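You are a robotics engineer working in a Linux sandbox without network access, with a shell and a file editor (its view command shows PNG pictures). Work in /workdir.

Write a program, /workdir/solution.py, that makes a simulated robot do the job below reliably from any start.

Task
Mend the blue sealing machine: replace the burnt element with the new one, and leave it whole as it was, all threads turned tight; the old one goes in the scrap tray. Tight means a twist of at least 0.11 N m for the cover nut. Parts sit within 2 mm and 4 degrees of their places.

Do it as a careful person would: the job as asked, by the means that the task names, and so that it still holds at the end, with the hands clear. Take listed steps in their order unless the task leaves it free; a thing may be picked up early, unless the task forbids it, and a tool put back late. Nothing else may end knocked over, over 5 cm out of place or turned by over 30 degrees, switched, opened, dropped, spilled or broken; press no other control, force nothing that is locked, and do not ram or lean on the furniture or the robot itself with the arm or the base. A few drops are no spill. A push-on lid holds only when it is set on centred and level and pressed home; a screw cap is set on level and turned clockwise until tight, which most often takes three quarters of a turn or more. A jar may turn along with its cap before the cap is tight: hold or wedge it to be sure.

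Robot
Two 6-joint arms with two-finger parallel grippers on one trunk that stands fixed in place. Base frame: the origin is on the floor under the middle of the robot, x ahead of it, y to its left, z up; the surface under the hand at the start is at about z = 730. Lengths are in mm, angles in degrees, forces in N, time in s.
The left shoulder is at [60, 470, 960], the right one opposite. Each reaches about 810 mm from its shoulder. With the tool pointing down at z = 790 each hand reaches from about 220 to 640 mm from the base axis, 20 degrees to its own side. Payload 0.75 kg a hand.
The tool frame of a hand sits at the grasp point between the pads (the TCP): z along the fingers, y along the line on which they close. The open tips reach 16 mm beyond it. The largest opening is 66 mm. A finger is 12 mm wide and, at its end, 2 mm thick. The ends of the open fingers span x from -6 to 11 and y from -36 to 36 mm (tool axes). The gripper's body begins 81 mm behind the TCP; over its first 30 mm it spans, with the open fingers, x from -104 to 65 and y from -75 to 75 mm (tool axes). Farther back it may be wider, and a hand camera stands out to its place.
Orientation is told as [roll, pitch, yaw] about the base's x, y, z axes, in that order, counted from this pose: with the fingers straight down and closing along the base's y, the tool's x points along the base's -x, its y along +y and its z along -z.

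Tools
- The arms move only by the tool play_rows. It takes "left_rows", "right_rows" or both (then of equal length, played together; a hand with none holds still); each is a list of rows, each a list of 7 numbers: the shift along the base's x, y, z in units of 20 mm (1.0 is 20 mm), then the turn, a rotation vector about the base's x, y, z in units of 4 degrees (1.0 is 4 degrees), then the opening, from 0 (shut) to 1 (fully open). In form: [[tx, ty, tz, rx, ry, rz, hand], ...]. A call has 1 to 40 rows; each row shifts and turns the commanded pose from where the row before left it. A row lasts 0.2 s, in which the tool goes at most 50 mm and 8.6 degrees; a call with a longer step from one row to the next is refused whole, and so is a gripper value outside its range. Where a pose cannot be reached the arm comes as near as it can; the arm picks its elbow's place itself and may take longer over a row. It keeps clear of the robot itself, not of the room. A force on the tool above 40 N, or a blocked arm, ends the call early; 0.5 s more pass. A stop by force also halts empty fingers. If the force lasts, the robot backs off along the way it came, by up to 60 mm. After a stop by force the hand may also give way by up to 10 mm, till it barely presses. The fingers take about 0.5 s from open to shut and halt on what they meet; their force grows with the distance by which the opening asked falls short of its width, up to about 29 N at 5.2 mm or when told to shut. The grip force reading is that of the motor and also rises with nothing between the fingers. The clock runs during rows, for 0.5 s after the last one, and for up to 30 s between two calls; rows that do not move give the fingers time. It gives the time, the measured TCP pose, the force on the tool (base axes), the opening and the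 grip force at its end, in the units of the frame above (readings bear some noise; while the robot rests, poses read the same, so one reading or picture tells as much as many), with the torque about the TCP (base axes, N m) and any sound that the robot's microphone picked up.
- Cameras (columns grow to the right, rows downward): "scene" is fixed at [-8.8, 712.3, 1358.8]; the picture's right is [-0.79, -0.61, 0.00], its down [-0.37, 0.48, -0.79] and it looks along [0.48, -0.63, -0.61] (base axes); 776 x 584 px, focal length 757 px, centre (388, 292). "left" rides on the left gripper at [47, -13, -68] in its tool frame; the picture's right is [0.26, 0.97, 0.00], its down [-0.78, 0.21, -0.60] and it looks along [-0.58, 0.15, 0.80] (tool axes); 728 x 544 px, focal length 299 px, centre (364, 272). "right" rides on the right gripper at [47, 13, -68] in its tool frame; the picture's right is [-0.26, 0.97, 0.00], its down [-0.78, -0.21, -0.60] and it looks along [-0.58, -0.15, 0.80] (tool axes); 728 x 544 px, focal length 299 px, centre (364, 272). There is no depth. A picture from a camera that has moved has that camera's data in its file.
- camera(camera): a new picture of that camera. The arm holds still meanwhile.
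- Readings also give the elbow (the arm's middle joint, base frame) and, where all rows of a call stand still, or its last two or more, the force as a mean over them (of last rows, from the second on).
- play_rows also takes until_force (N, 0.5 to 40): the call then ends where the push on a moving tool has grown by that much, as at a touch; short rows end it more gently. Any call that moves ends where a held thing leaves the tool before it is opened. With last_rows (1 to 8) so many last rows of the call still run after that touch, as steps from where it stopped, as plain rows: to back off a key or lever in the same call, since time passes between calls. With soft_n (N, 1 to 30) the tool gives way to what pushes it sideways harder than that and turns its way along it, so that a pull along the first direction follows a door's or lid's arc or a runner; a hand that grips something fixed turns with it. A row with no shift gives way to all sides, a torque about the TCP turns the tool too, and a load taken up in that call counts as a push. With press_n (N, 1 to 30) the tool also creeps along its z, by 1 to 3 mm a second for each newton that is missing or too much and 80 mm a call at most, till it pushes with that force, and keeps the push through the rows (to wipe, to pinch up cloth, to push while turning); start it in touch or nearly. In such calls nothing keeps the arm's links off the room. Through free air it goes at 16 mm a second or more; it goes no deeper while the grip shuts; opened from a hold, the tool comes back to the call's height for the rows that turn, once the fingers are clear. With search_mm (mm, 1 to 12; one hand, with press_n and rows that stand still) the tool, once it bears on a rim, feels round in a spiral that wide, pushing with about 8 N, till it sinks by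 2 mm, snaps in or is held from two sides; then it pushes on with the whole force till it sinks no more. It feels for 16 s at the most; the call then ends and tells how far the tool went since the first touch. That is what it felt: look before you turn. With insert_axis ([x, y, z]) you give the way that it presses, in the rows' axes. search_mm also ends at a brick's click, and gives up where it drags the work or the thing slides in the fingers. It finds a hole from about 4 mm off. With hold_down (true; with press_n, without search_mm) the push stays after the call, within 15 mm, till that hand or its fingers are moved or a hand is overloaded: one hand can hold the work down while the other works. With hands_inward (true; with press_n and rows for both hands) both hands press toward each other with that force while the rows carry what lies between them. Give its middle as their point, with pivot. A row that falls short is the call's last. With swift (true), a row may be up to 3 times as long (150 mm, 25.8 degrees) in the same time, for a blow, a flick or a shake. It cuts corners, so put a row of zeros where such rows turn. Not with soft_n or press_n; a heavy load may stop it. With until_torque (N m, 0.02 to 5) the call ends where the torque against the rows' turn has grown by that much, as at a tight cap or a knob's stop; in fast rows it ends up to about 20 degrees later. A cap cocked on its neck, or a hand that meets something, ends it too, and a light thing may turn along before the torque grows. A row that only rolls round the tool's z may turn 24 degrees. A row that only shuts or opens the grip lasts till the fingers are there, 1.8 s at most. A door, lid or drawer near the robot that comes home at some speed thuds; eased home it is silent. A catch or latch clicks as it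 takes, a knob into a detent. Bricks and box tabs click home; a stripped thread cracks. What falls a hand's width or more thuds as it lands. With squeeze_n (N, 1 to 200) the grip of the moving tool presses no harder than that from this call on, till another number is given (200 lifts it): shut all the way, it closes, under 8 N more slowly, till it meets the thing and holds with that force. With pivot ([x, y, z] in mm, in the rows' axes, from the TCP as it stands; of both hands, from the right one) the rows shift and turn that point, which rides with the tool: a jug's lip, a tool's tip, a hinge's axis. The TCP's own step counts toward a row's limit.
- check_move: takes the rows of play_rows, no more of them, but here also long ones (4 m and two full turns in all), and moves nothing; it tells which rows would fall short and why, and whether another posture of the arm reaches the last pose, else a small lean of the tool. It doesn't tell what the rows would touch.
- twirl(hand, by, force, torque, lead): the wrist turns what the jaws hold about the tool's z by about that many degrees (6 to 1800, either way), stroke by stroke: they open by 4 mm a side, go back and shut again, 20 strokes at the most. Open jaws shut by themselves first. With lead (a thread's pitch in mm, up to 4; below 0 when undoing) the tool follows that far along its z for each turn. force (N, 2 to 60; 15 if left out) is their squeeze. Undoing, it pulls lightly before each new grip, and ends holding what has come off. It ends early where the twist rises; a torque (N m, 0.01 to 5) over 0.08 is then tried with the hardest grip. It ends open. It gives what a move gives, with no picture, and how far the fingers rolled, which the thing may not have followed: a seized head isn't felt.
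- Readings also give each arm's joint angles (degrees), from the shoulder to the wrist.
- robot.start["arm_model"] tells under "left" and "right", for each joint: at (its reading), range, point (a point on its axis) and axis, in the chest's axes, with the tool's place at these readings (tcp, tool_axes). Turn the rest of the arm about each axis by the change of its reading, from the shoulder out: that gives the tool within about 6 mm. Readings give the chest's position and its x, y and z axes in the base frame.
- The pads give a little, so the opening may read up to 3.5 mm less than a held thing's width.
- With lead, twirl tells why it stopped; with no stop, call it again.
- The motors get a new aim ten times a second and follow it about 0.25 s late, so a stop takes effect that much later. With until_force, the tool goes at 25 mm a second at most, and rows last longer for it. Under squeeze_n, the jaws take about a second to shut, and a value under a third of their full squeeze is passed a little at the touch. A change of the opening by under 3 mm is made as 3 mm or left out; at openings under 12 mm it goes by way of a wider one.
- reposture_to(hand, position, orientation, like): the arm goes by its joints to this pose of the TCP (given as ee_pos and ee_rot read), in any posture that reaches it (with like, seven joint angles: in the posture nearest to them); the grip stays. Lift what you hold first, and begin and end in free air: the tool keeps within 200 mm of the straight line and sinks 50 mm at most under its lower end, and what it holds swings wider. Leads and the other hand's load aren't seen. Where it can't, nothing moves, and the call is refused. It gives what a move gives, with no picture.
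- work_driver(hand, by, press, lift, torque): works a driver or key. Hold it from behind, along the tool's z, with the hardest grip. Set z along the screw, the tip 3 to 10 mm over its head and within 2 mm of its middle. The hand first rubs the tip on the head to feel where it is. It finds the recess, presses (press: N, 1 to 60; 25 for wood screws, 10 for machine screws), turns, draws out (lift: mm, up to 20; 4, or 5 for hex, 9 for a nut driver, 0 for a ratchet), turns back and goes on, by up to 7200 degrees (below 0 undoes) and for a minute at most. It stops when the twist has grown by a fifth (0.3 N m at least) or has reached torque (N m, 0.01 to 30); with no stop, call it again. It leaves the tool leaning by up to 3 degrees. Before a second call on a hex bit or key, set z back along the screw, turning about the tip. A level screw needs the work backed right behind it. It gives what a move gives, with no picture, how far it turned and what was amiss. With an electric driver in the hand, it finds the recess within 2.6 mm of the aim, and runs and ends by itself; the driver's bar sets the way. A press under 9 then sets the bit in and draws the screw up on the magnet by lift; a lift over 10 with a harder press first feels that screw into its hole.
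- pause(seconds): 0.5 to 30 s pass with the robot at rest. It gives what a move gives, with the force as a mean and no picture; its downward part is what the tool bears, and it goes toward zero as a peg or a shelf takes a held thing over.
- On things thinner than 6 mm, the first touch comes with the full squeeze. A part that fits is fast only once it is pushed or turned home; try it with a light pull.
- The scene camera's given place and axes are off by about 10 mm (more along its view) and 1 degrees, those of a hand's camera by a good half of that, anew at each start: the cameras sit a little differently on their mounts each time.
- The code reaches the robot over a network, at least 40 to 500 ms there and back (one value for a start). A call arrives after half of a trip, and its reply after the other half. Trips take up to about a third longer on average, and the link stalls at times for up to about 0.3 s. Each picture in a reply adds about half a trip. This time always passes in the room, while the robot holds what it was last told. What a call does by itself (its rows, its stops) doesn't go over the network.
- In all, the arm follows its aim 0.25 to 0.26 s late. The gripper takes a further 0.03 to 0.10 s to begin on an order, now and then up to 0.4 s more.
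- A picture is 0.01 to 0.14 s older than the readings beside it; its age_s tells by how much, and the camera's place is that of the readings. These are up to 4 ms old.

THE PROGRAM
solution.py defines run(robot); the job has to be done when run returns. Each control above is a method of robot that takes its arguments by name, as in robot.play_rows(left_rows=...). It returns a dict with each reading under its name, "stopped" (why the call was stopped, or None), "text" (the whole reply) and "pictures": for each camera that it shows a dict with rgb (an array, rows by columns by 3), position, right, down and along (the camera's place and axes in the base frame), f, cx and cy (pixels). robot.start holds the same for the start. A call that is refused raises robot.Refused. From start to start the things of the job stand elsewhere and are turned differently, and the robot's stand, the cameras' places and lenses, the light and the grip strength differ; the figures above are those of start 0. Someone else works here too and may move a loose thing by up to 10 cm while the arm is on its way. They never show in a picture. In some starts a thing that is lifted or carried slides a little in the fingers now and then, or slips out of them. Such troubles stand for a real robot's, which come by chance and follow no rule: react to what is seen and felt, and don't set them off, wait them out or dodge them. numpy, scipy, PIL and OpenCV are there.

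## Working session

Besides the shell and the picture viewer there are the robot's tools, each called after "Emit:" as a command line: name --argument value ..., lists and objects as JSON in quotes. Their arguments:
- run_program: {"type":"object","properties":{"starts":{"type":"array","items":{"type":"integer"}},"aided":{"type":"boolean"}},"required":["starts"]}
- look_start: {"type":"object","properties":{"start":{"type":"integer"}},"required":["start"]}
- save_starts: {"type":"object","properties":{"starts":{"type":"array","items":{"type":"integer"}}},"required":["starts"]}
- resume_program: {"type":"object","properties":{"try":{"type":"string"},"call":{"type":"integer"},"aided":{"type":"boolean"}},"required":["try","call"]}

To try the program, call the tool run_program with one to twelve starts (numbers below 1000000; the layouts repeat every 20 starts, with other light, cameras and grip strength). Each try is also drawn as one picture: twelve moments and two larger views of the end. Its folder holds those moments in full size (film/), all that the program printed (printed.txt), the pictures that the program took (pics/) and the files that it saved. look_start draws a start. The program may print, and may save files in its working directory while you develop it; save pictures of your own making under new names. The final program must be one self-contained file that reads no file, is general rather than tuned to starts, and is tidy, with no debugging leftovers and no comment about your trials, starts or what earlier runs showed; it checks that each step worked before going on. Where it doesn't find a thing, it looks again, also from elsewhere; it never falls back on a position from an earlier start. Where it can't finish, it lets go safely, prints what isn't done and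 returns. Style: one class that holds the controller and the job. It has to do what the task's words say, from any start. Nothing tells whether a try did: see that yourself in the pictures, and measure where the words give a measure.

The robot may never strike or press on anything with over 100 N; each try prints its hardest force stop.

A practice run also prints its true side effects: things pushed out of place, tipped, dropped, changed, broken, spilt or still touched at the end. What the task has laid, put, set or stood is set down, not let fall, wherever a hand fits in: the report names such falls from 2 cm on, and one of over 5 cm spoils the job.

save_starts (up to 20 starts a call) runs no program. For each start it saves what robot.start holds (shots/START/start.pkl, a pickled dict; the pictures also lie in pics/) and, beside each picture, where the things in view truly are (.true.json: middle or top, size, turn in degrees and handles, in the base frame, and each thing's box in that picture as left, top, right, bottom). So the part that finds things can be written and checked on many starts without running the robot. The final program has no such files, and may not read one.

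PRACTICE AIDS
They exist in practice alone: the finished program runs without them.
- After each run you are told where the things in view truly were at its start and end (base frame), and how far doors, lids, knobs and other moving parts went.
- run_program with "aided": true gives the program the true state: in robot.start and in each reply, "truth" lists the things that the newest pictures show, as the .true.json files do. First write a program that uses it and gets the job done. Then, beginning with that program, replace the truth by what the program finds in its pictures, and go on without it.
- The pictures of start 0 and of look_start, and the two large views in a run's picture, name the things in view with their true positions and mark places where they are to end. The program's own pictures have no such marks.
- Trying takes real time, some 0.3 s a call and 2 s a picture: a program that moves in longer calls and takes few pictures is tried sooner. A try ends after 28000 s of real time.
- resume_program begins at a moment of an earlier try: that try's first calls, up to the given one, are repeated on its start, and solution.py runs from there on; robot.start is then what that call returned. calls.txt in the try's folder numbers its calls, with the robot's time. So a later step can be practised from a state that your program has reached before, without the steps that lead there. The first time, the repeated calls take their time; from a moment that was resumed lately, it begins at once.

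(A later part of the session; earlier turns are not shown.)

View /tmp/a.png

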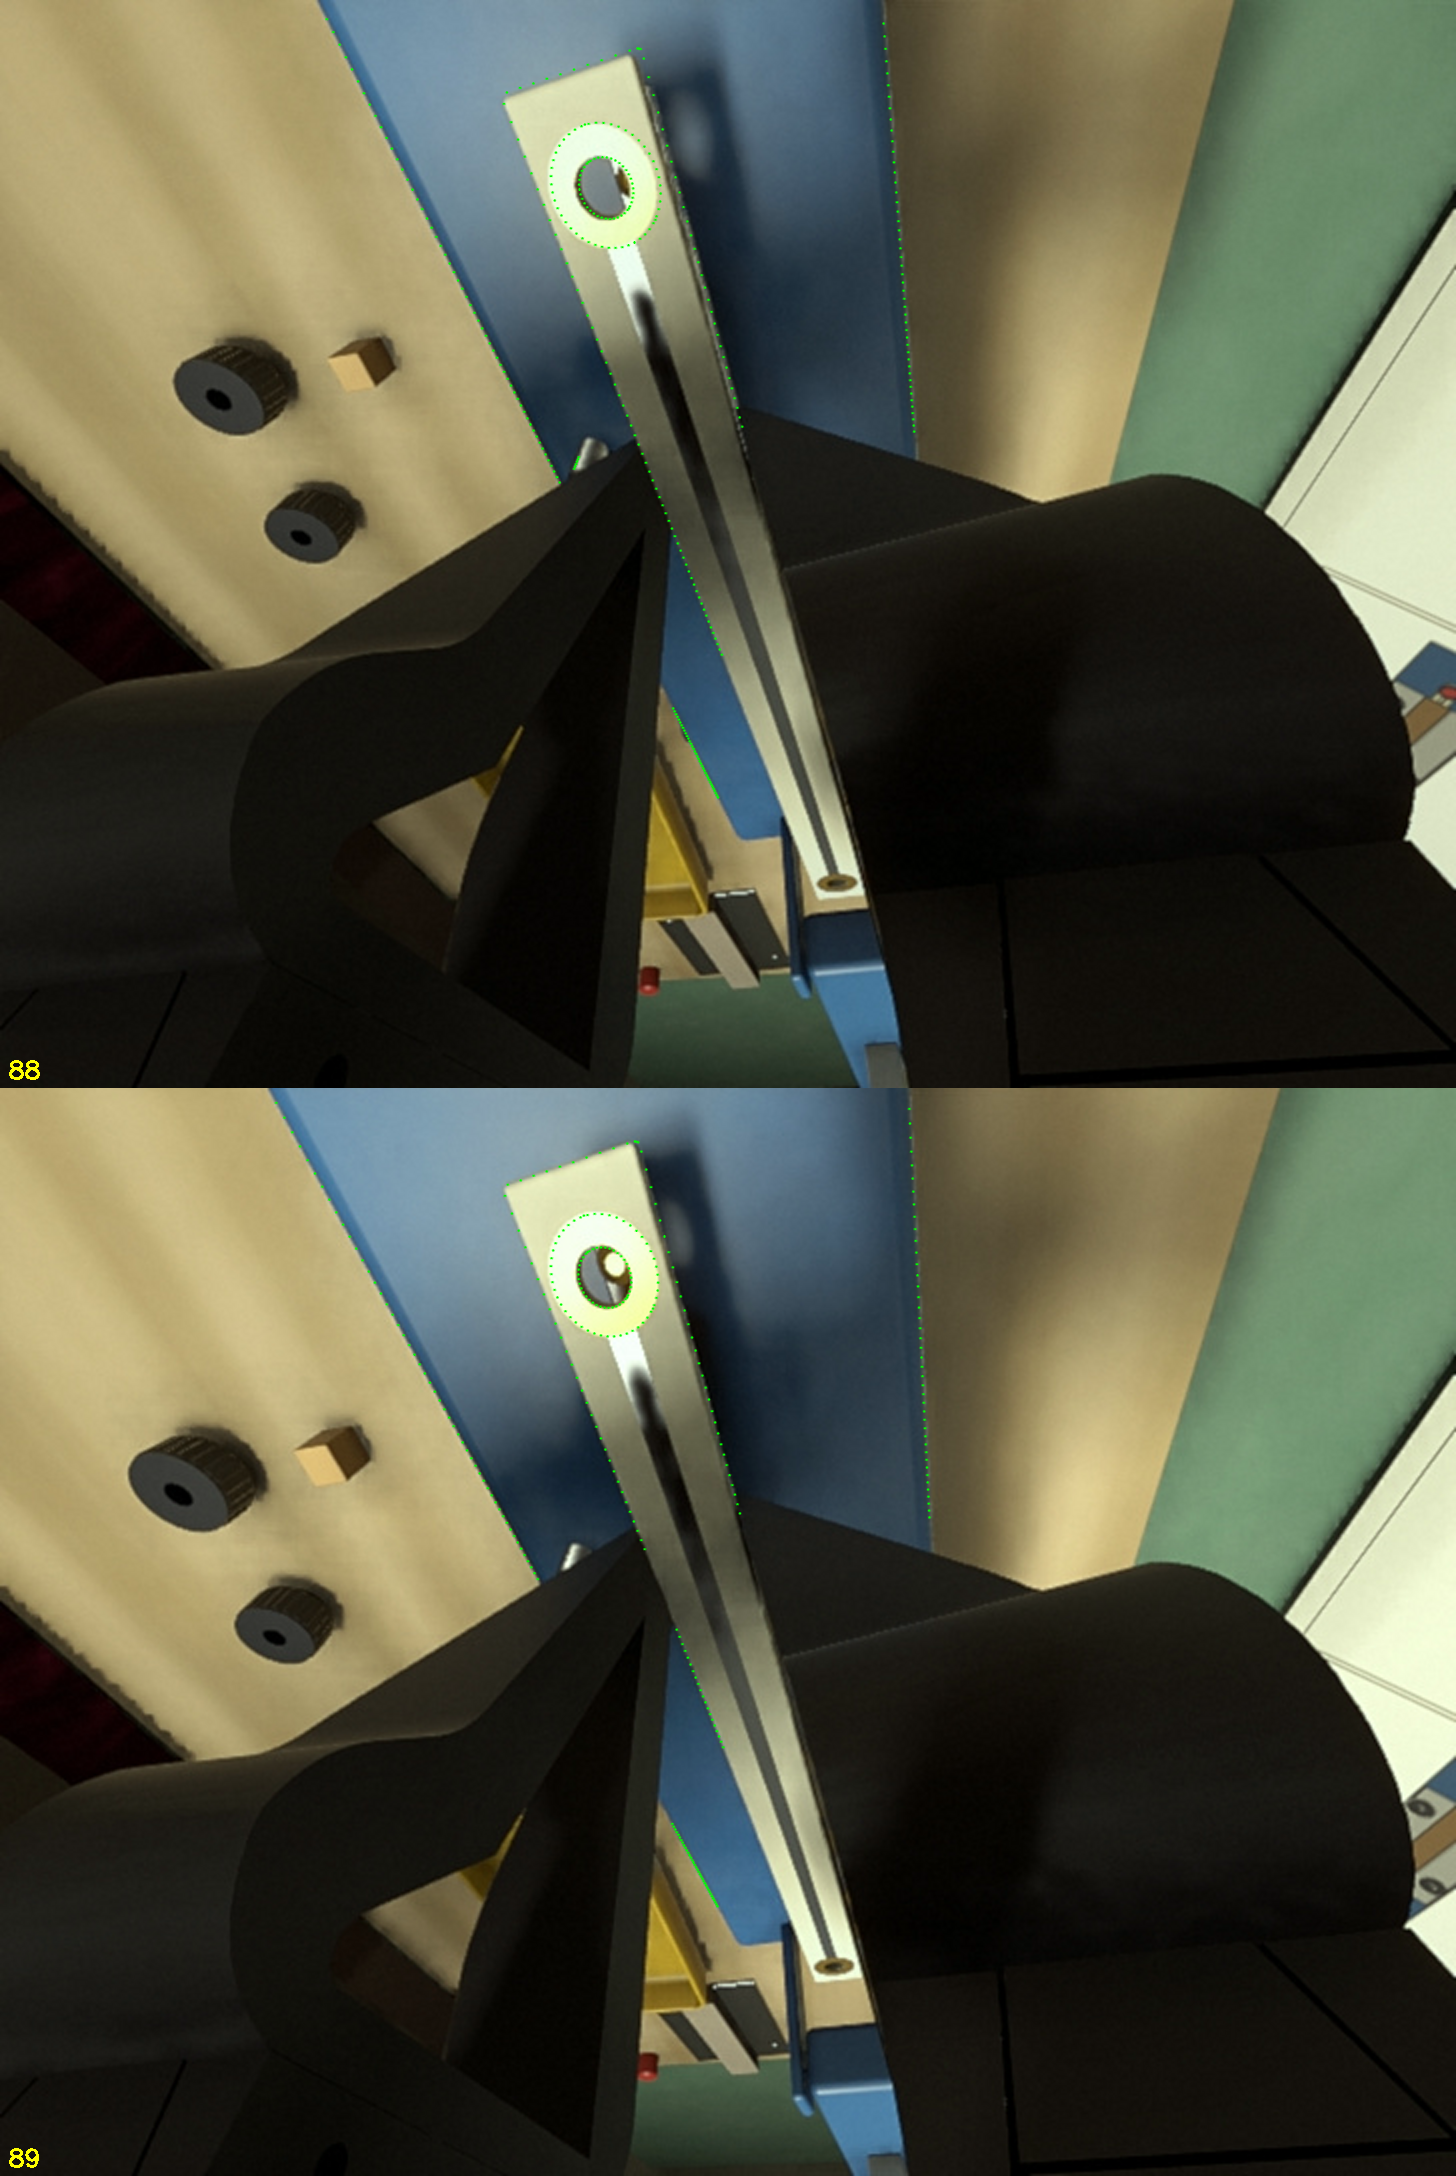

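```bash
cd /workdir; ls; wc -l dev/*.py; cat dev/build.sh
```

```text
__pycache__
dev
pics
runs
shots
solution.py
start0
   15 dev/ba.py
   39 dev/ba1.py
   21 dev/base0.py
    9 dev/crop.py
  151 dev/debug.py
   63 dev/fingerfit.py
  875 dev/job.py
   23 dev/kin.py
   37 dev/lk.py
    4 dev/m0.py
   18 dev/m1.py
    3 dev/m2.py
   27 dev/m3.py
   26 dev/m4.py
  141 dev/model.py
    9 dev/mont.py
   21 dev/summ.py
   65 dev/tools.py
  332 dev/vis.py
   27 dev/zoom.py
 1906 total
#!/bin/bash
# build.sh main.py : solution.py = library + debug wrapper + main
cd /workdir; cat dev/vis.py dev/model.py dev/job.py dev/debug.py $1 > solution.py; python3 -m py_compile solution.py
```

```bash
cd /workdir; cat dev/vis.py
```

```text
import itertools

import cv2
import numpy as np
from scipy.spatial import ConvexHull
from scipy.spatial.transform import Rotation


def turn(vector):
    """Rotation matrix of a rotation vector in degrees."""
    return Rotation.from_rotvec(vector, degrees=True).as_matrix()


def turn_vector(matrix):
    return Rotation.from_matrix(matrix).as_rotvec(degrees=True)


def frame(position=(0, 0, 0), axes=None):
    pose = np.eye(4)
    pose[:3, 3] = position
    if axes is not None:
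        pose[:3, :3] = axes
    return pose


def nudge(step):
    """Pose of a six-vector: a shift in mm and a rotation vector in degrees."""
    return frame(step[:3], turn(step[3:]))


def gap(start, end):
    """The shift and the turn that lead from one pose to another."""
    return np.r_[end[:3, 3] - start[:3, 3], turn_vector(end[:3, :3] @ start[:3, :3].T)]


def between(start, end, share):
    step = gap(start, end) * share
    return frame(start[:3, 3] + step[:3], turn(step[3:]) @ start[:3, :3])


def flat(position, yaw=0.0):
    return frame(position, turn((0, 0, yaw)))


def yaw_of(pose):
    return np.degrees(np.arctan2(-pose[0, 1], pose[1, 1]))


def raised(pose, height):
    return frame((0, 0, height)) @ pose


def backed(tool, distance):
    return tool @ frame((0, 0, -distance))


def tilt_of(pose):
    return np.degrees(np.arccos(min(abs(pose[2, 2]), 1.0)))


def inverse(pose):
    return frame(-pose[:3, :3].T @ pose[:3, 3], pose[:3, :3].T)


def apply(pose, points):
    return np.asarray(points, float) @ pose[:3, :3].T + pose[:3, 3]


def unit(vectors):
    return vectors / np.maximum(np.linalg.norm(vectors, axis=-1, keepdims=True), 1e-12)


def solid(corners, colour=None, keep=None, hides=True, under=(), spacing=1.5):
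    """A convex shape: its faces, and points along its edges that may show as its outline.

    The outline is an edge of the colour, where keep(x, y, z) holds and no part named in under covers it.
    """
    corners = np.asarray(corners, float)
    hull = ConvexHull(corners)
    samples = []
    for face, neighbours in enumerate(hull.neighbors):
        for k, other in enumerate(neighbours):
            first, second = hull.equations[face, :3], hull.equations[other, :3]
            if other < face or first @ second > 1 - 1e-7:
                continue
            a, b = corners[np.delete(hull.simplices[face], k)]
            length = np.linalg.norm(b - a)
            count = int(np.ceil(length / spacing))
            for t in (np.arange(count) + 0.5) / count:
                samples.append([*(a + t * (b - a)), *((b - a) / length), *first, *second, length / count / spacing])
    samples = np.array(samples)
    samples = samples[samples[:, 12] > 0.05]
    if keep is not None:
        samples = samples[keep(*samples[:, :3].T)]
    return {"planes": np.unique(hull.equations.round(6), axis=0), "samples": samples, "corners": corners,
            "colour": colour, "hides": hides, "under": under}


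def box(low, high, radius=0.0):
    low, high = np.array(low, float) + radius, np.array(high, float) - radius
    arc = np.radians(np.linspace(0, 90, 5))
    octant = np.array([[np.cos(a) * np.cos(b), np.sin(a) * np.cos(b), np.sin(b)] for a in arc for b in arc])
    signs = np.array([[x, y, z] for x in (-1, 1) for y in (-1, 1) for z in (-1, 1)])
    points = [np.where(sign < 0, low, high) + radius * octant * sign for sign in signs]
    return np.unique(np.vstack(points).round(6), axis=0)


def lathe(profile, at=(0, 0), sides=40):
    angles = np.arange(sides) * 2 * np.pi / sides
    return [[at[0] + r * np.cos(a), at[1] + r * np.sin(a), z] for r, z in profile for a in angles]


def project(view, points):
    return points[..., :2] / np.maximum(points[..., 2:], 1e-3) * view["f"] + view["centre"]


def rays(view, pixels):
    flat = (np.asarray(pixels, float) - view["centre"]) / view["f"]
    return np.concatenate([flat, np.ones_like(flat[..., :1])], axis=-1)


def hidden(shape, pose, points):
    """Which of the points (camera frame) lie behind or within the shape."""
    back = inverse(pose)
    eye, normals, offsets = back[:3, 3], shape["planes"][:, :3], shape["planes"][:, 3]
    rate = (apply(back, points) - eye) @ normals.T
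    rate[np.abs(rate) < 1e-9] = 1e-9
    cross = -(normals @ eye + offsets) / rate
    enter = np.where(rate < 0, cross, 0).max(axis=1)
    leave = np.where(rate > 0, cross, 1).min(axis=1)
    return np.maximum(enter, 0) < np.minimum(leave, 1)


def outline(view, shape, pose, scene):
    """The visible outline of a shape: body points, pixels, outward normals and weights."""
    s = shape["samples"]
    sight = inverse(pose)[:3, 3] - s[:, :3]
    s = s[((s[:, 6:9] * sight).sum(1) > 0) != ((s[:, 9:12] * sight).sum(1) > 0)]
    points = apply(pose, s[:, :3])
    pixels = project(view, points)
    inside = (points[:, 2] > 10) & (pixels > 5).all(1) & (pixels < view["size"] - 6).all(1)
    s, points, pixels = s[inside], points[inside], pixels[inside]
    along = project(view, points + 0.1 * s[:, 3:6] @ pose[:3, :3].T) - pixels
    normals = unit(along[:, ::-1] * [1, -1])
    plane = np.cross(points, s[:, 3:6] @ pose[:3, :3].T)
    plane *= np.sign((plane * ((s[:, 6:9] + s[:, 9:12]) @ pose[:3, :3].T)).sum(1))[:, None]
    normals *= np.sign((normals * plane[:, :2]).sum(1))[:, None]
    weights = s[:, 12] * np.minimum(np.linalg.norm(along, axis=1) * 4, 1)
    seen = np.ones(len(s), bool)
    for side in (-3, 3):
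        probes = rays(view, pixels + side * normals) * (points[:, 2:] * 0.975 - 1)
        for other, other_pose in scene:
            if other is not shape and other["hides"] and seen.any():
                seen[seen] = ~hidden(other, other_pose, probes[seen])
    return s[seen, :3], pixels[seen], normals[seen], weights[seen]


def shade(rgb, colour):
    """How much pixels look like a colour; a step of 1 is a clear edge."""
    if colour.startswith("not "):
        return 1 - shade(rgb, colour[4:])
    r, g, b = np.moveaxis(rgb, -1, 0)
    total = r + g + b + 25
    if colour == "dark":
        return -np.log(np.maximum(r, b) + 15) / 0.55
    if colour == "wood":
        return np.minimum(shade(rgb, "brown") * 2, 1) * shade(rgb, "not yellow") * shade(rgb, "not red")
    return np.clip({"blue": (b - r) / total / 0.17,
                    "red": ((r - g) / total - 0.12) / 0.16,
                    "yellow": ((g - b) / total - 0.11) / 0.07,
                    "brown": ((r - b) / total - 0.03) / 0.1,
                    "dim": (125 - np.maximum(r, b)) / 30,
                    "grey": (0.11 - np.maximum(np.abs(r - b), 2 * g - r - b) / total) / 0.07}[colour], 0, 1)


def contrast(inner, outer, colour):
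    """How clear an edge of the colour there is between two sets of pixels."""
    if colour == "any":
        return np.linalg.norm(np.log((inner + 15) / (outer + 15)), axis=-1) / 0.55
    return shade(inner, colour) - shade(outer, colour)


def pixels_at(image, pixels):
    return cv2.remap(image, pixels.clip(-9, 9999).astype(np.float32), None, cv2.INTER_LINEAR,
                     borderMode=cv2.BORDER_REPLICATE)


def find_edges(view, pixels, normals, colour, reach):
    """Distance along each normal to the edge of the colour, and how clear that edge is."""
    steps = np.arange(-2 * reach - 8, 2 * reach + 9) / 2
    across = normals[:, None, ::-1] * [1, -1]
    grid = pixels[:, None] + steps[None, :, None] * normals[:, None]
    profile = sum(pixels_at(view["rgb"], grid + side * across) for side in (-1, 0, 1)) / 3
    middle = np.arange(8, len(steps) - 8)
    drop = sum(contrast(profile[:, middle - k], profile[:, middle + k], colour) for k in range(1, 6)) / 5
    best = np.argmax(drop * np.exp(-0.5 * (steps[middle] / (1.2 * reach)) ** 2), axis=1)
    rows = np.arange(len(pixels))[:, None]
    clear = drop[rows[:, 0], best]
    at = middle[best]
    for _ in range(2):
        window = profile[rows, at[:, None] + np.arange(-4, 5)]
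        change = np.diff(window, axis=1)
        rate = np.maximum((change * (window[:, -1:] - window[:, :1])).sum(2), 0) ** 2 + 1e-9
        offsets = steps[at] + (rate * np.arange(-3.5, 4)).sum(1) / rate.sum(1) / 2
        at = np.clip(np.rint((offsets - steps[0]) * 2).astype(int), 4, len(steps) - 5)
    return offsets, np.clip((clear - 0.2) / 0.4, 0, 1)


def best_step(view, shapes, scene, pivot, doubt):
    """The step of a frame, on a grid as wide as the doubt, that lays the shapes in it best on edges."""
    pitches = np.maximum(np.array(doubt) / 4, 1.0)
    counts = (2.5 * np.array(doubt) / pitches).astype(int)
    cells = np.prod(2 * counts + 1)
    chosen = np.random.default_rng(0).choice(cells, min(cells, 6000), replace=False)
    steps = (np.stack(np.unravel_index(chosen, 2 * counts + 1), axis=1) - counts) * pitches
    turns, score = turn(steps[:, 3:]), np.full(len(steps), 1e-3)
    for shape, pose in shapes:
        points, _, normals, weights = (values[::3] for values in outline(view, shape, pose, scene))
        if len(points):
            moved = apply(inverse(pivot) @ pose, points) @ turns.transpose(0, 2, 1) + steps[:, None, :3]
            pixels = project(view, apply(pivot, moved))
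            inner, outer = (pixels_at(view["soft"], pixels + side * normals) for side in (-3, 3))
            score += np.clip(contrast(inner, outer, shape["colour"]), 0, 1) @ weights
    return steps[np.argmax(score * np.exp(-0.01 * ((steps / np.maximum(doubt, 0.1)) ** 2).sum(1)))]


def fit(view, bodies, poses, start, covariance, reaches):
    """Lays the outlines of bodies on the edges of a picture.

    poses(x) gives each body's pose in the camera frame; x holds six-vectors, expected at zero with this covariance.
    Returns x, its new covariance, and for each shift in x the length of outline that tells of it: expected and found.
    """
    x, known = start, np.linalg.inv(covariance)
    for reach in reaches:
        placed = poses(x)
        moved = [poses(x + step) for step in 1e-3 * np.eye(len(x))]
        scene = [(shape, pose) for body, pose in zip(bodies, placed) for shape in body]
        edges = []
        for index, body in enumerate(bodies):
            for shape in (shape for shape in body if shape["colour"]):
                points, pixels, normals, lengths = outline(view, shape, placed[index], scene)
                if len(points):
                    gaps, clear = find_edges(view, pixels, normals, shape["colour"], reach)
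                    shifts = np.array([project(view, apply(other[index], points)) - pixels for other in moved])
                    slopes = (shifts * normals).sum(2).T / 1e-3
                    edges.append((gaps, slopes, lengths, lengths * clear))
        if not edges:
            return start, covariance, *np.zeros((2, len(x) // 6, 3))
        gaps, slopes, lengths, weights = map(np.concatenate, zip(*edges))
        step, scale = np.zeros(len(x)), max(0.7, reach / 4)
        for _ in range(8):
            trust = weights / (1 + ((gaps - slopes @ step) / scale) ** 2) ** 1.5 / scale
            information = known + slopes.T @ (slopes * trust[:, None])
            step = np.linalg.solve(information, slopes.T @ (trust * gaps) - known @ x)
        x = x + step
    found = weights * (np.abs(gaps - slopes @ step) < 1.3)
    tells = unit(slopes.reshape(len(gaps), -1, 6)[..., :3].round(4)) ** 2
    return x, np.linalg.inv(information), np.tensordot(lengths, tells, 1), np.tensordot(found, tells, 1)


def share_found(expected, found):
    """How much of an outline was found; little if nothing of it shows where the body ends."""
    return min(found.sum() / max(expected.sum(), 12), 0.2 + (found[1] + 2) / (expected[1] + 2))


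def guessed(guess):
    """Pose of a guess: a position, two tilts and a yaw."""
    return frame(guess[:3], Rotation.from_euler("xyz", guess[3:], degrees=True).as_matrix())


def scatter(middle, extents, count):
    """Guesses strewn evenly round a middle."""
    return middle + np.random.default_rng(0).uniform(-1, 1, (count, 6)) * extents


def mark_scorer(view, camera, marks, screens=()):
    """A function that tells, for guesses of a thing's pose, how well the picture shows its marks.

    A mark is a colour and points in the thing's frame. Points behind a screen or off the picture count a little.
    """
    coarse = np.stack(np.meshgrid(*(np.arange(2, size, 4) for size in view["size"])), axis=-1)
    blind = np.zeros(coarse.shape[:2], np.uint8)
    for shape, pose in screens:
        blind |= hidden(shape, pose, 1000 * rays(view, coarse.reshape(-1, 2))).reshape(blind.shape)
    blind = cv2.resize(blind, view["size"].tolist(), interpolation=cv2.INTER_NEAREST)
    planes = [np.pad(np.where(blind, 0.4, shade(view["soft"], colour)), 1, constant_values=0.4) for colour, _ in marks]
    back = inverse(camera)

    def score(guesses):
        if len(guesses) > 10000:
            return np.concatenate([score(part) for part in np.array_split(guesses, 20)])
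        axes = back[:3, :3] @ Rotation.from_euler("xyz", guesses[:, 3:], degrees=True).as_matrix()
        scores = np.ones(len(guesses))
        for plane, (_, points) in zip(planes, marks):
            pixels = project(view, np.array(points) @ axes.transpose(0, 2, 1) + apply(back, guesses[:, None, :3]))
            pixels = np.rint(pixels.clip(-1, view["size"])).astype(int) + 1
            scores *= 0.05 + 0.95 * plane[pixels[..., 1], pixels[..., 0]].mean(1)
        return scores ** (1 / len(marks))

    return score


def leaders(guesses, scores, count):
    """So many of the best guesses that differ in place or face opposite ways, and their scores."""
    chosen, left = [], np.argsort(-scores)[:20000]
    while len(left) and len(chosen) < count:
        chosen.append(left[0])
        apart = guesses[left] - guesses[left[0]]
        left = left[(np.hypot(apart[:, 0], apart[:, 1]) > 18) | (np.cos(np.radians(apart[:, 5])) < -0.5)]
    return guesses[chosen], scores[chosen]


def climb(score, guesses, strides, count):
    """Improves the best guesses by random steps that get shorter; gives so many leaders."""
    chance = np.random.default_rng(0)
    guesses, scores = leaders(guesses, score(guesses), 60)
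    for share in 0.85 ** np.arange(16):
        trials = guesses[:, None] + share * np.array(strides) * chance.normal(size=(len(guesses), 40, 6))
        trials[:, 0] = guesses
        scores = score(trials.reshape(-1, 6)).reshape(len(guesses), -1)
        guesses, scores = trials[np.arange(len(trials)), scores.argmax(1)], scores.max(1)
    return leaders(guesses, scores, count)


def dots(xs, ys, z):
    return [(x, y, z) for x in xs for y in ys]


def rim(x, y, z):
    """Points round a rectangle, as many on its ends as on its sides."""
    shares = np.linspace(-0.85, 0.85, 7)
    return dots((-x, x), shares * y, z) + dots(shares * x, (-y, y), z)
```

```bash
cd /workdir; cat dev/model.py
```

```text
# The sealer's frame lies on the work board under the middle of its body, y away from the hinge, z up.
# A part's frame lies in the middle of its underside, y along its length.
BOARD_Z = 740.0
DECK, PLATE, BED, STRIP = 57.0, 59.0, 63.0, 67.0
RIDGE_TOP, STUD_TOP, POST_TOP = 70.0, 71.5, 75.0
THREAD, PITCH = 6.0, 1.0
STUDS = [(-28.0, 42.0), (28.0, -42.0)]
POSTS = [(0.0, 88.0), (0.0, -88.0)]
NUTS, CAPS, ELEMENTS = ("nut 1", "nut 2"), ("cap 1", "cap 2"), ("old element", "new element")
OLD, NEW = ELEMENTS
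HOMES = {**{nut: frame((*stud, PLATE)) for nut, stud in zip(NUTS, STUDS)},
         **{cap: frame((*post, STRIP)) for cap, post in zip(CAPS, POSTS)},
         "cover": frame((0, 0, DECK)), OLD: frame((0, 0, BED)), NEW: frame((0, 0, BED))}

BODY = box((-40, -135, 0), (40, 135, DECK), 4)
EYELETS = [lathe([(5.75, 3.9), (5.75, 4)], post, 24) for post in POSTS]
TIP = 16.0
FINGER_END = np.array([(-2.15, 0.26, TIP), (7.75, 0.26, TIP), (8.15, 1.5, TIP), (-2.15, 1.5, TIP),
                       (-5.45, 0.26, -14), (10.25, 0.26, -14), (14.45, 13.75, -14), (-5.45, 13.75, -14)])
FINGER_ROOT = np.array([*FINGER_END[4:], (-20, 0.26, -60), (15, 0.26, -60), (27, 36, -45), (-11, 36, -45)])
FINGER_LINK = np.array(box((-14, 8, -70), (12, 62, -24)))
FINGERS = {"finger 0": -1, "finger 1": 1}
SHAPES = {
    "sealer": [
        solid(BODY, "blue", lambda x, y, z: (z > 8) & (abs(y) > 75)),
        solid(BODY, "blue", lambda x, y, z: (z > 8) & (abs(y) <= 75), hides=False, under=("cover",)),
        solid(box((-21, -137, DECK), (21, -115, 109))),
        solid(box((-16, -365, 86), (16, -115, 116))),
        solid(box((-8, -325, 110), (8, -180, 134))),
        solid(box((-51, -102, 18), (-40, -78, 42))),
        solid(box((-4.3, -98, BED - 1), (4.3, 98, BED)), "not blue", under=ELEMENTS),
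        *(solid(lathe([(2.4, BED), (2.4, 72), (1.3, POST_TOP)], post, 20), "brown", lambda x, y, z: z > BED + 1,
                under=ELEMENTS, spacing=1) for post in POSTS),
        *(solid(lathe([(3, DECK), (3, STUD_TOP - 0.7), (2.3, STUD_TOP)], stud, 20), "not blue",
                lambda x, y, z: z > DECK + 3, under=("cover",), spacing=1) for stud in STUDS)],
    "nut": [solid(lathe([(10.75, 4.8), (11.15, 5.3), (11.15, 16.3), (10.75, 17)]), "any"),
            solid(lathe([(3.1, 16.9), (3.1, 17)], sides=20), "dark", hides=False, spacing=1)],
    "cap": [solid(lathe([(7.65, 0), (7.97, 13.7), (7.1, 15)]), "red")],
    "cover": [
        solid(box((-38, -70, 0), (38, 70, 2)), "grey", lambda x, y, z: (abs(x) > 13) & (abs(x) < 35)),
        solid(box((-38, -70, 0), (38, 70, 2)), "grey", lambda x, y, z: abs(x) > 37, hides=False, under=("cover",)),
        solid(box((-11, -70, 2), (11, 70, RIDGE_TOP - DECK)), "brown", lambda x, y, z: (z > 12.9) & (abs(y) < 69)),
        *(solid(lathe([(3.8, 0.9), (3.8, 1.1)], stud, 24), "any", hides=False, under=("cover",), spacing=1)
          for stud in STUDS)],
    "old": [solid(box((-7, -98, 0), (7, 98, 4)), "dark", under=(OLD,)),
            *(solid(eyelet, "yellow", hides=False, under=CAPS, spacing=1) for eyelet in EYELETS)],
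    "new": [solid(box((-7, -98, 0), (7, 98, 4)), "grey", under=("cover",)),
            *(solid(eyelet, "yellow", hides=False, under=CAPS, spacing=1.5) for eyelet in EYELETS),
            *(solid(lathe([(2.85, 3.9), (2.85, 4)], post, 20), "dark", hides=False, under=(NEW,), spacing=0.7)
              for post in POSTS)],
    "blocks": [solid(box((-5, y - 5, -14), (5, y + 5, -0.5))) for y in (-60, 60)],
    "tray": [solid([p for x in (-30, 30) for y in (-115, 115) for p in lathe([(10, 0), (10, 22)], (x, y), 16)],
                   "yellow", lambda x, y, z: z > 21, hides=False),
             solid(box((-35, -120, 0), (35, 120, 4)))],
    **{finger: [solid(FINGER_END * (1, side, 1), "dark", lambda x, y, z: (z > -13.9) & ((x > 0) | (abs(y) < 0.3))),
                solid(FINGER_ROOT * (1, side, 1)), solid(FINGER_LINK * (1, side, 1))] for finger, side in FINGERS.items()},
}
MARKS = {
    "whole sealer": [("blue", dots((-30, -18, 18, 30), (-105, -85, 80, 95, 110, 125), DECK)),
                     ("blue", dots((-12, 12), (-135, -150, -165, -180), 100)),
                     ("not blue", dots((-20, 0, 20), (-50, -25, 0, 25, 50), 65) + dots((0,), (230, 260), 65)),
                     ("red", dots((0,), (-88, 88), 78))],
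    "sealer": [("blue", dots((-34, -20, 20, 34), (-108, -90, 80, 104, 128), DECK)), ("not blue", rim(50, 145, DECK))],
    "nut": [("grey", lathe([(7, 17)], sides=12)), ("not grey", lathe([(21, 17)], sides=16))],
    "cap": [("red", lathe([(4, 15)], sides=8)), ("not red", lathe([(17, 15)], sides=16))],
    "cover": [("grey", dots((-33, -18, 18, 33), range(-64, 65, 16), 2)), ("not grey", rim(45, 77, 2)),
              ("brown", dots((-6, 6), range(-64, 65, 16), 13))],
    "old": [("dim", dots((-3, 3), range(-75, 76, 15), 4)), ("not dim", rim(13, 105, 4)),
            ("yellow", dots((-4, 4), (-88, 88), 4))],
    "new": [("grey", dots((-3, 3), range(-75, 76, 15), 4)), ("not grey", dots((-13, 13), range(-90, 91, 20), 4)),
            ("grey", dots((-3, 3), (-78, 78), 4)), ("not grey", dots((-3, 3), (-104, -88, 88, 104), 4))],
    "tray": [("yellow", rim(32, 117, 20)), ("not yellow", rim(50, 135, 20))],
}
WOOD = np.array([168.0, 148.0, 112.0])
TWINS = {name: other for pair in (NUTS, CAPS, ELEMENTS) for name, other in (pair, pair[::-1])}

# For each kind of part: the grasp point in its frame, its width and the opening to come with.
GRIPS = {"nut": ((2, 0, 22), 22.5, 32), "cap": ((0, 0, 19), 16, 27), "cover": ((0, 0, 21), 22, 34),
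         "old": ((0, 0, 13.5), 14, 26), "new": ((0, 48, 13.5), 14, 26)}
# Heights of a part's underside: where it meets the tips of its pins, and where it comes to rest on them.
SEATS = {"nut": (STUD_TOP - 0.8, PLATE + THREAD), "cap": (POST_TOP, STRIP), "cover": (STUD_TOP, DECK), "new": (POST_TOP, BED)}
STROKE, TIGHT, LEAN = 334.0, 0.12, 22.0
TRAVEL_Z = 145.0
REACH = (260.0, 560.0)
LOOKOUTS = [(-165, 40), (-10, 240), (-110, -330), (-90, 60), (-110, -130), (-110, 260), (70, 100), (70, -150)]
STEPS = [("calibrate", "arm"), ("locate", "tray"), ("survey", NEW),
         *(("park", name) for name in (*NUTS, "cover", *CAPS)), ("scrap", OLD),
         *(("fit", name) for name in (NEW, *CAPS, "cover")), *(("tighten", nut) for nut in NUTS), ("inspect", "sealer")]

# The arm: which of the seven readings are joints, and per joint its dead band (degrees),
# the lead that bears the arm's weight (degrees) and its stiffness (N m a radian).
DOWN = np.diag([-1.0, 1.0, -1.0])
JOINTS = [0, 1, 3, 4, 5, 6]
FRICTION = np.array([0.22, 0.65, 0.35, 0.25, 0.12, 0.42])
SAG = np.array([0.0, -0.68, -0.5, 0.0, 0.0, 0.0])
STIFFNESS = np.array([43.0, 265.0, 250.0, 10.0, 37.0, 10.4])
WRIST = np.eye(6)[5]
STILL = np.zeros(6)

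# How far a body may be from where it is believed to be: mm along, and degrees about, its own axes.
LEVEL = (0, 0, 1.2, 0.3, 0.3, 0)
SLID = (2.5, 2.5, 0, 0, 0, 1.0)
PLAY = (0.6, 0.6, 0, 0, 0, 0.3)
ROUND = ("nut", "cap")
STRIPS = ("old", "new")
LOOSE = {**dict.fromkeys(ROUND, (3, 3, 0.3, 0, 0, 0)), **dict.fromkeys(STRIPS, (3, 3, 1, 0, 0, 1.5)),
         "cover": (3, 3, 0.3, 0, 0, 1.5), "tray": (4, 4, 0.3, 0, 0, 2), "sealer": SLID}
ASKEW = {**dict.fromkeys(STRIPS, (3, 3, 2, 1.5, 0, 1.5)), "cover": (3, 3, 2, 1.5, 1.5, 1.5)}
HELD = {**dict.fromkeys(ROUND, (2, 0.3, 1, 0, 0, 0)), **dict.fromkeys((*STRIPS, "cover"), (0.5, 2, 1, 1, 0.3, 0.5))}
SLIPPED = {**dict.fromkeys(ROUND, (5, 0, 4, 0, 4, 0)), **dict.fromkeys((*STRIPS, "cover"), (0, 5, 3, 4, 0, 0))}
SEATED = {"nut": (0.3, 0.3, 2, 0, 0, 0), "cap": (0.3, 0.3, 2, 0, 0, 0), "cover": (1, 1, 1, 0.5, 0.5, 0.6),
          "new": (0.4, 0.4, 1, 1, 0, 0.2)}
# The ways in which a thing that is sought may lie: how high over the ground, and how far from that it may be.
LYING = {**dict.fromkeys(ROUND, [(0, (4, 4, 5, 0, 0, 0))]),
         **dict.fromkeys(STRIPS, [(0, (4, 6, 2, 0, 0, 2)), (14, (4, 6, 2, 0, 0, 2)), (5, (4, 6, 8, 4, 0, 2))]),
         **dict.fromkeys(("tray", "sealer"), [(0, (6, 6, 0, 0, 0, 2))]),
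         "cover": [(0, (6, 6, 2, 0, 0, 3)), (0, (6, 6, 8, 5, 5, 3))]}


def kind(name):
    return name if name in SHAPES else name.split()[0]


def upright(position, yaw=0.0):
    """Pose of the tool pointing straight down."""
    return flat(position, yaw) @ frame(axes=DOWN)


def half_size(name):
    return np.abs(SHAPES[kind(name)][0]["corners"][:, :2]).max(0)


def hand_points(opening):
    """Points over the fingers and the gripper's body, in the tool's frame."""
    finger = [corners[:4] + share * (corners[4:] - corners[:4])
              for corners in (FINGER_END, FINGER_ROOT) for share in np.linspace(0, 1, 9)]
    link = dots((-18, 18), (0, 8, 17, 26), -16) + dots((-18, 18), (34, 42), -35)
    finger = np.vstack([*finger, link]) + (0, opening / 2, 0)
    return np.vstack([finger, finger * (1, -1, 1), dots(np.linspace(-104, 65, 12), np.linspace(-75, 75, 11), -81)])
```

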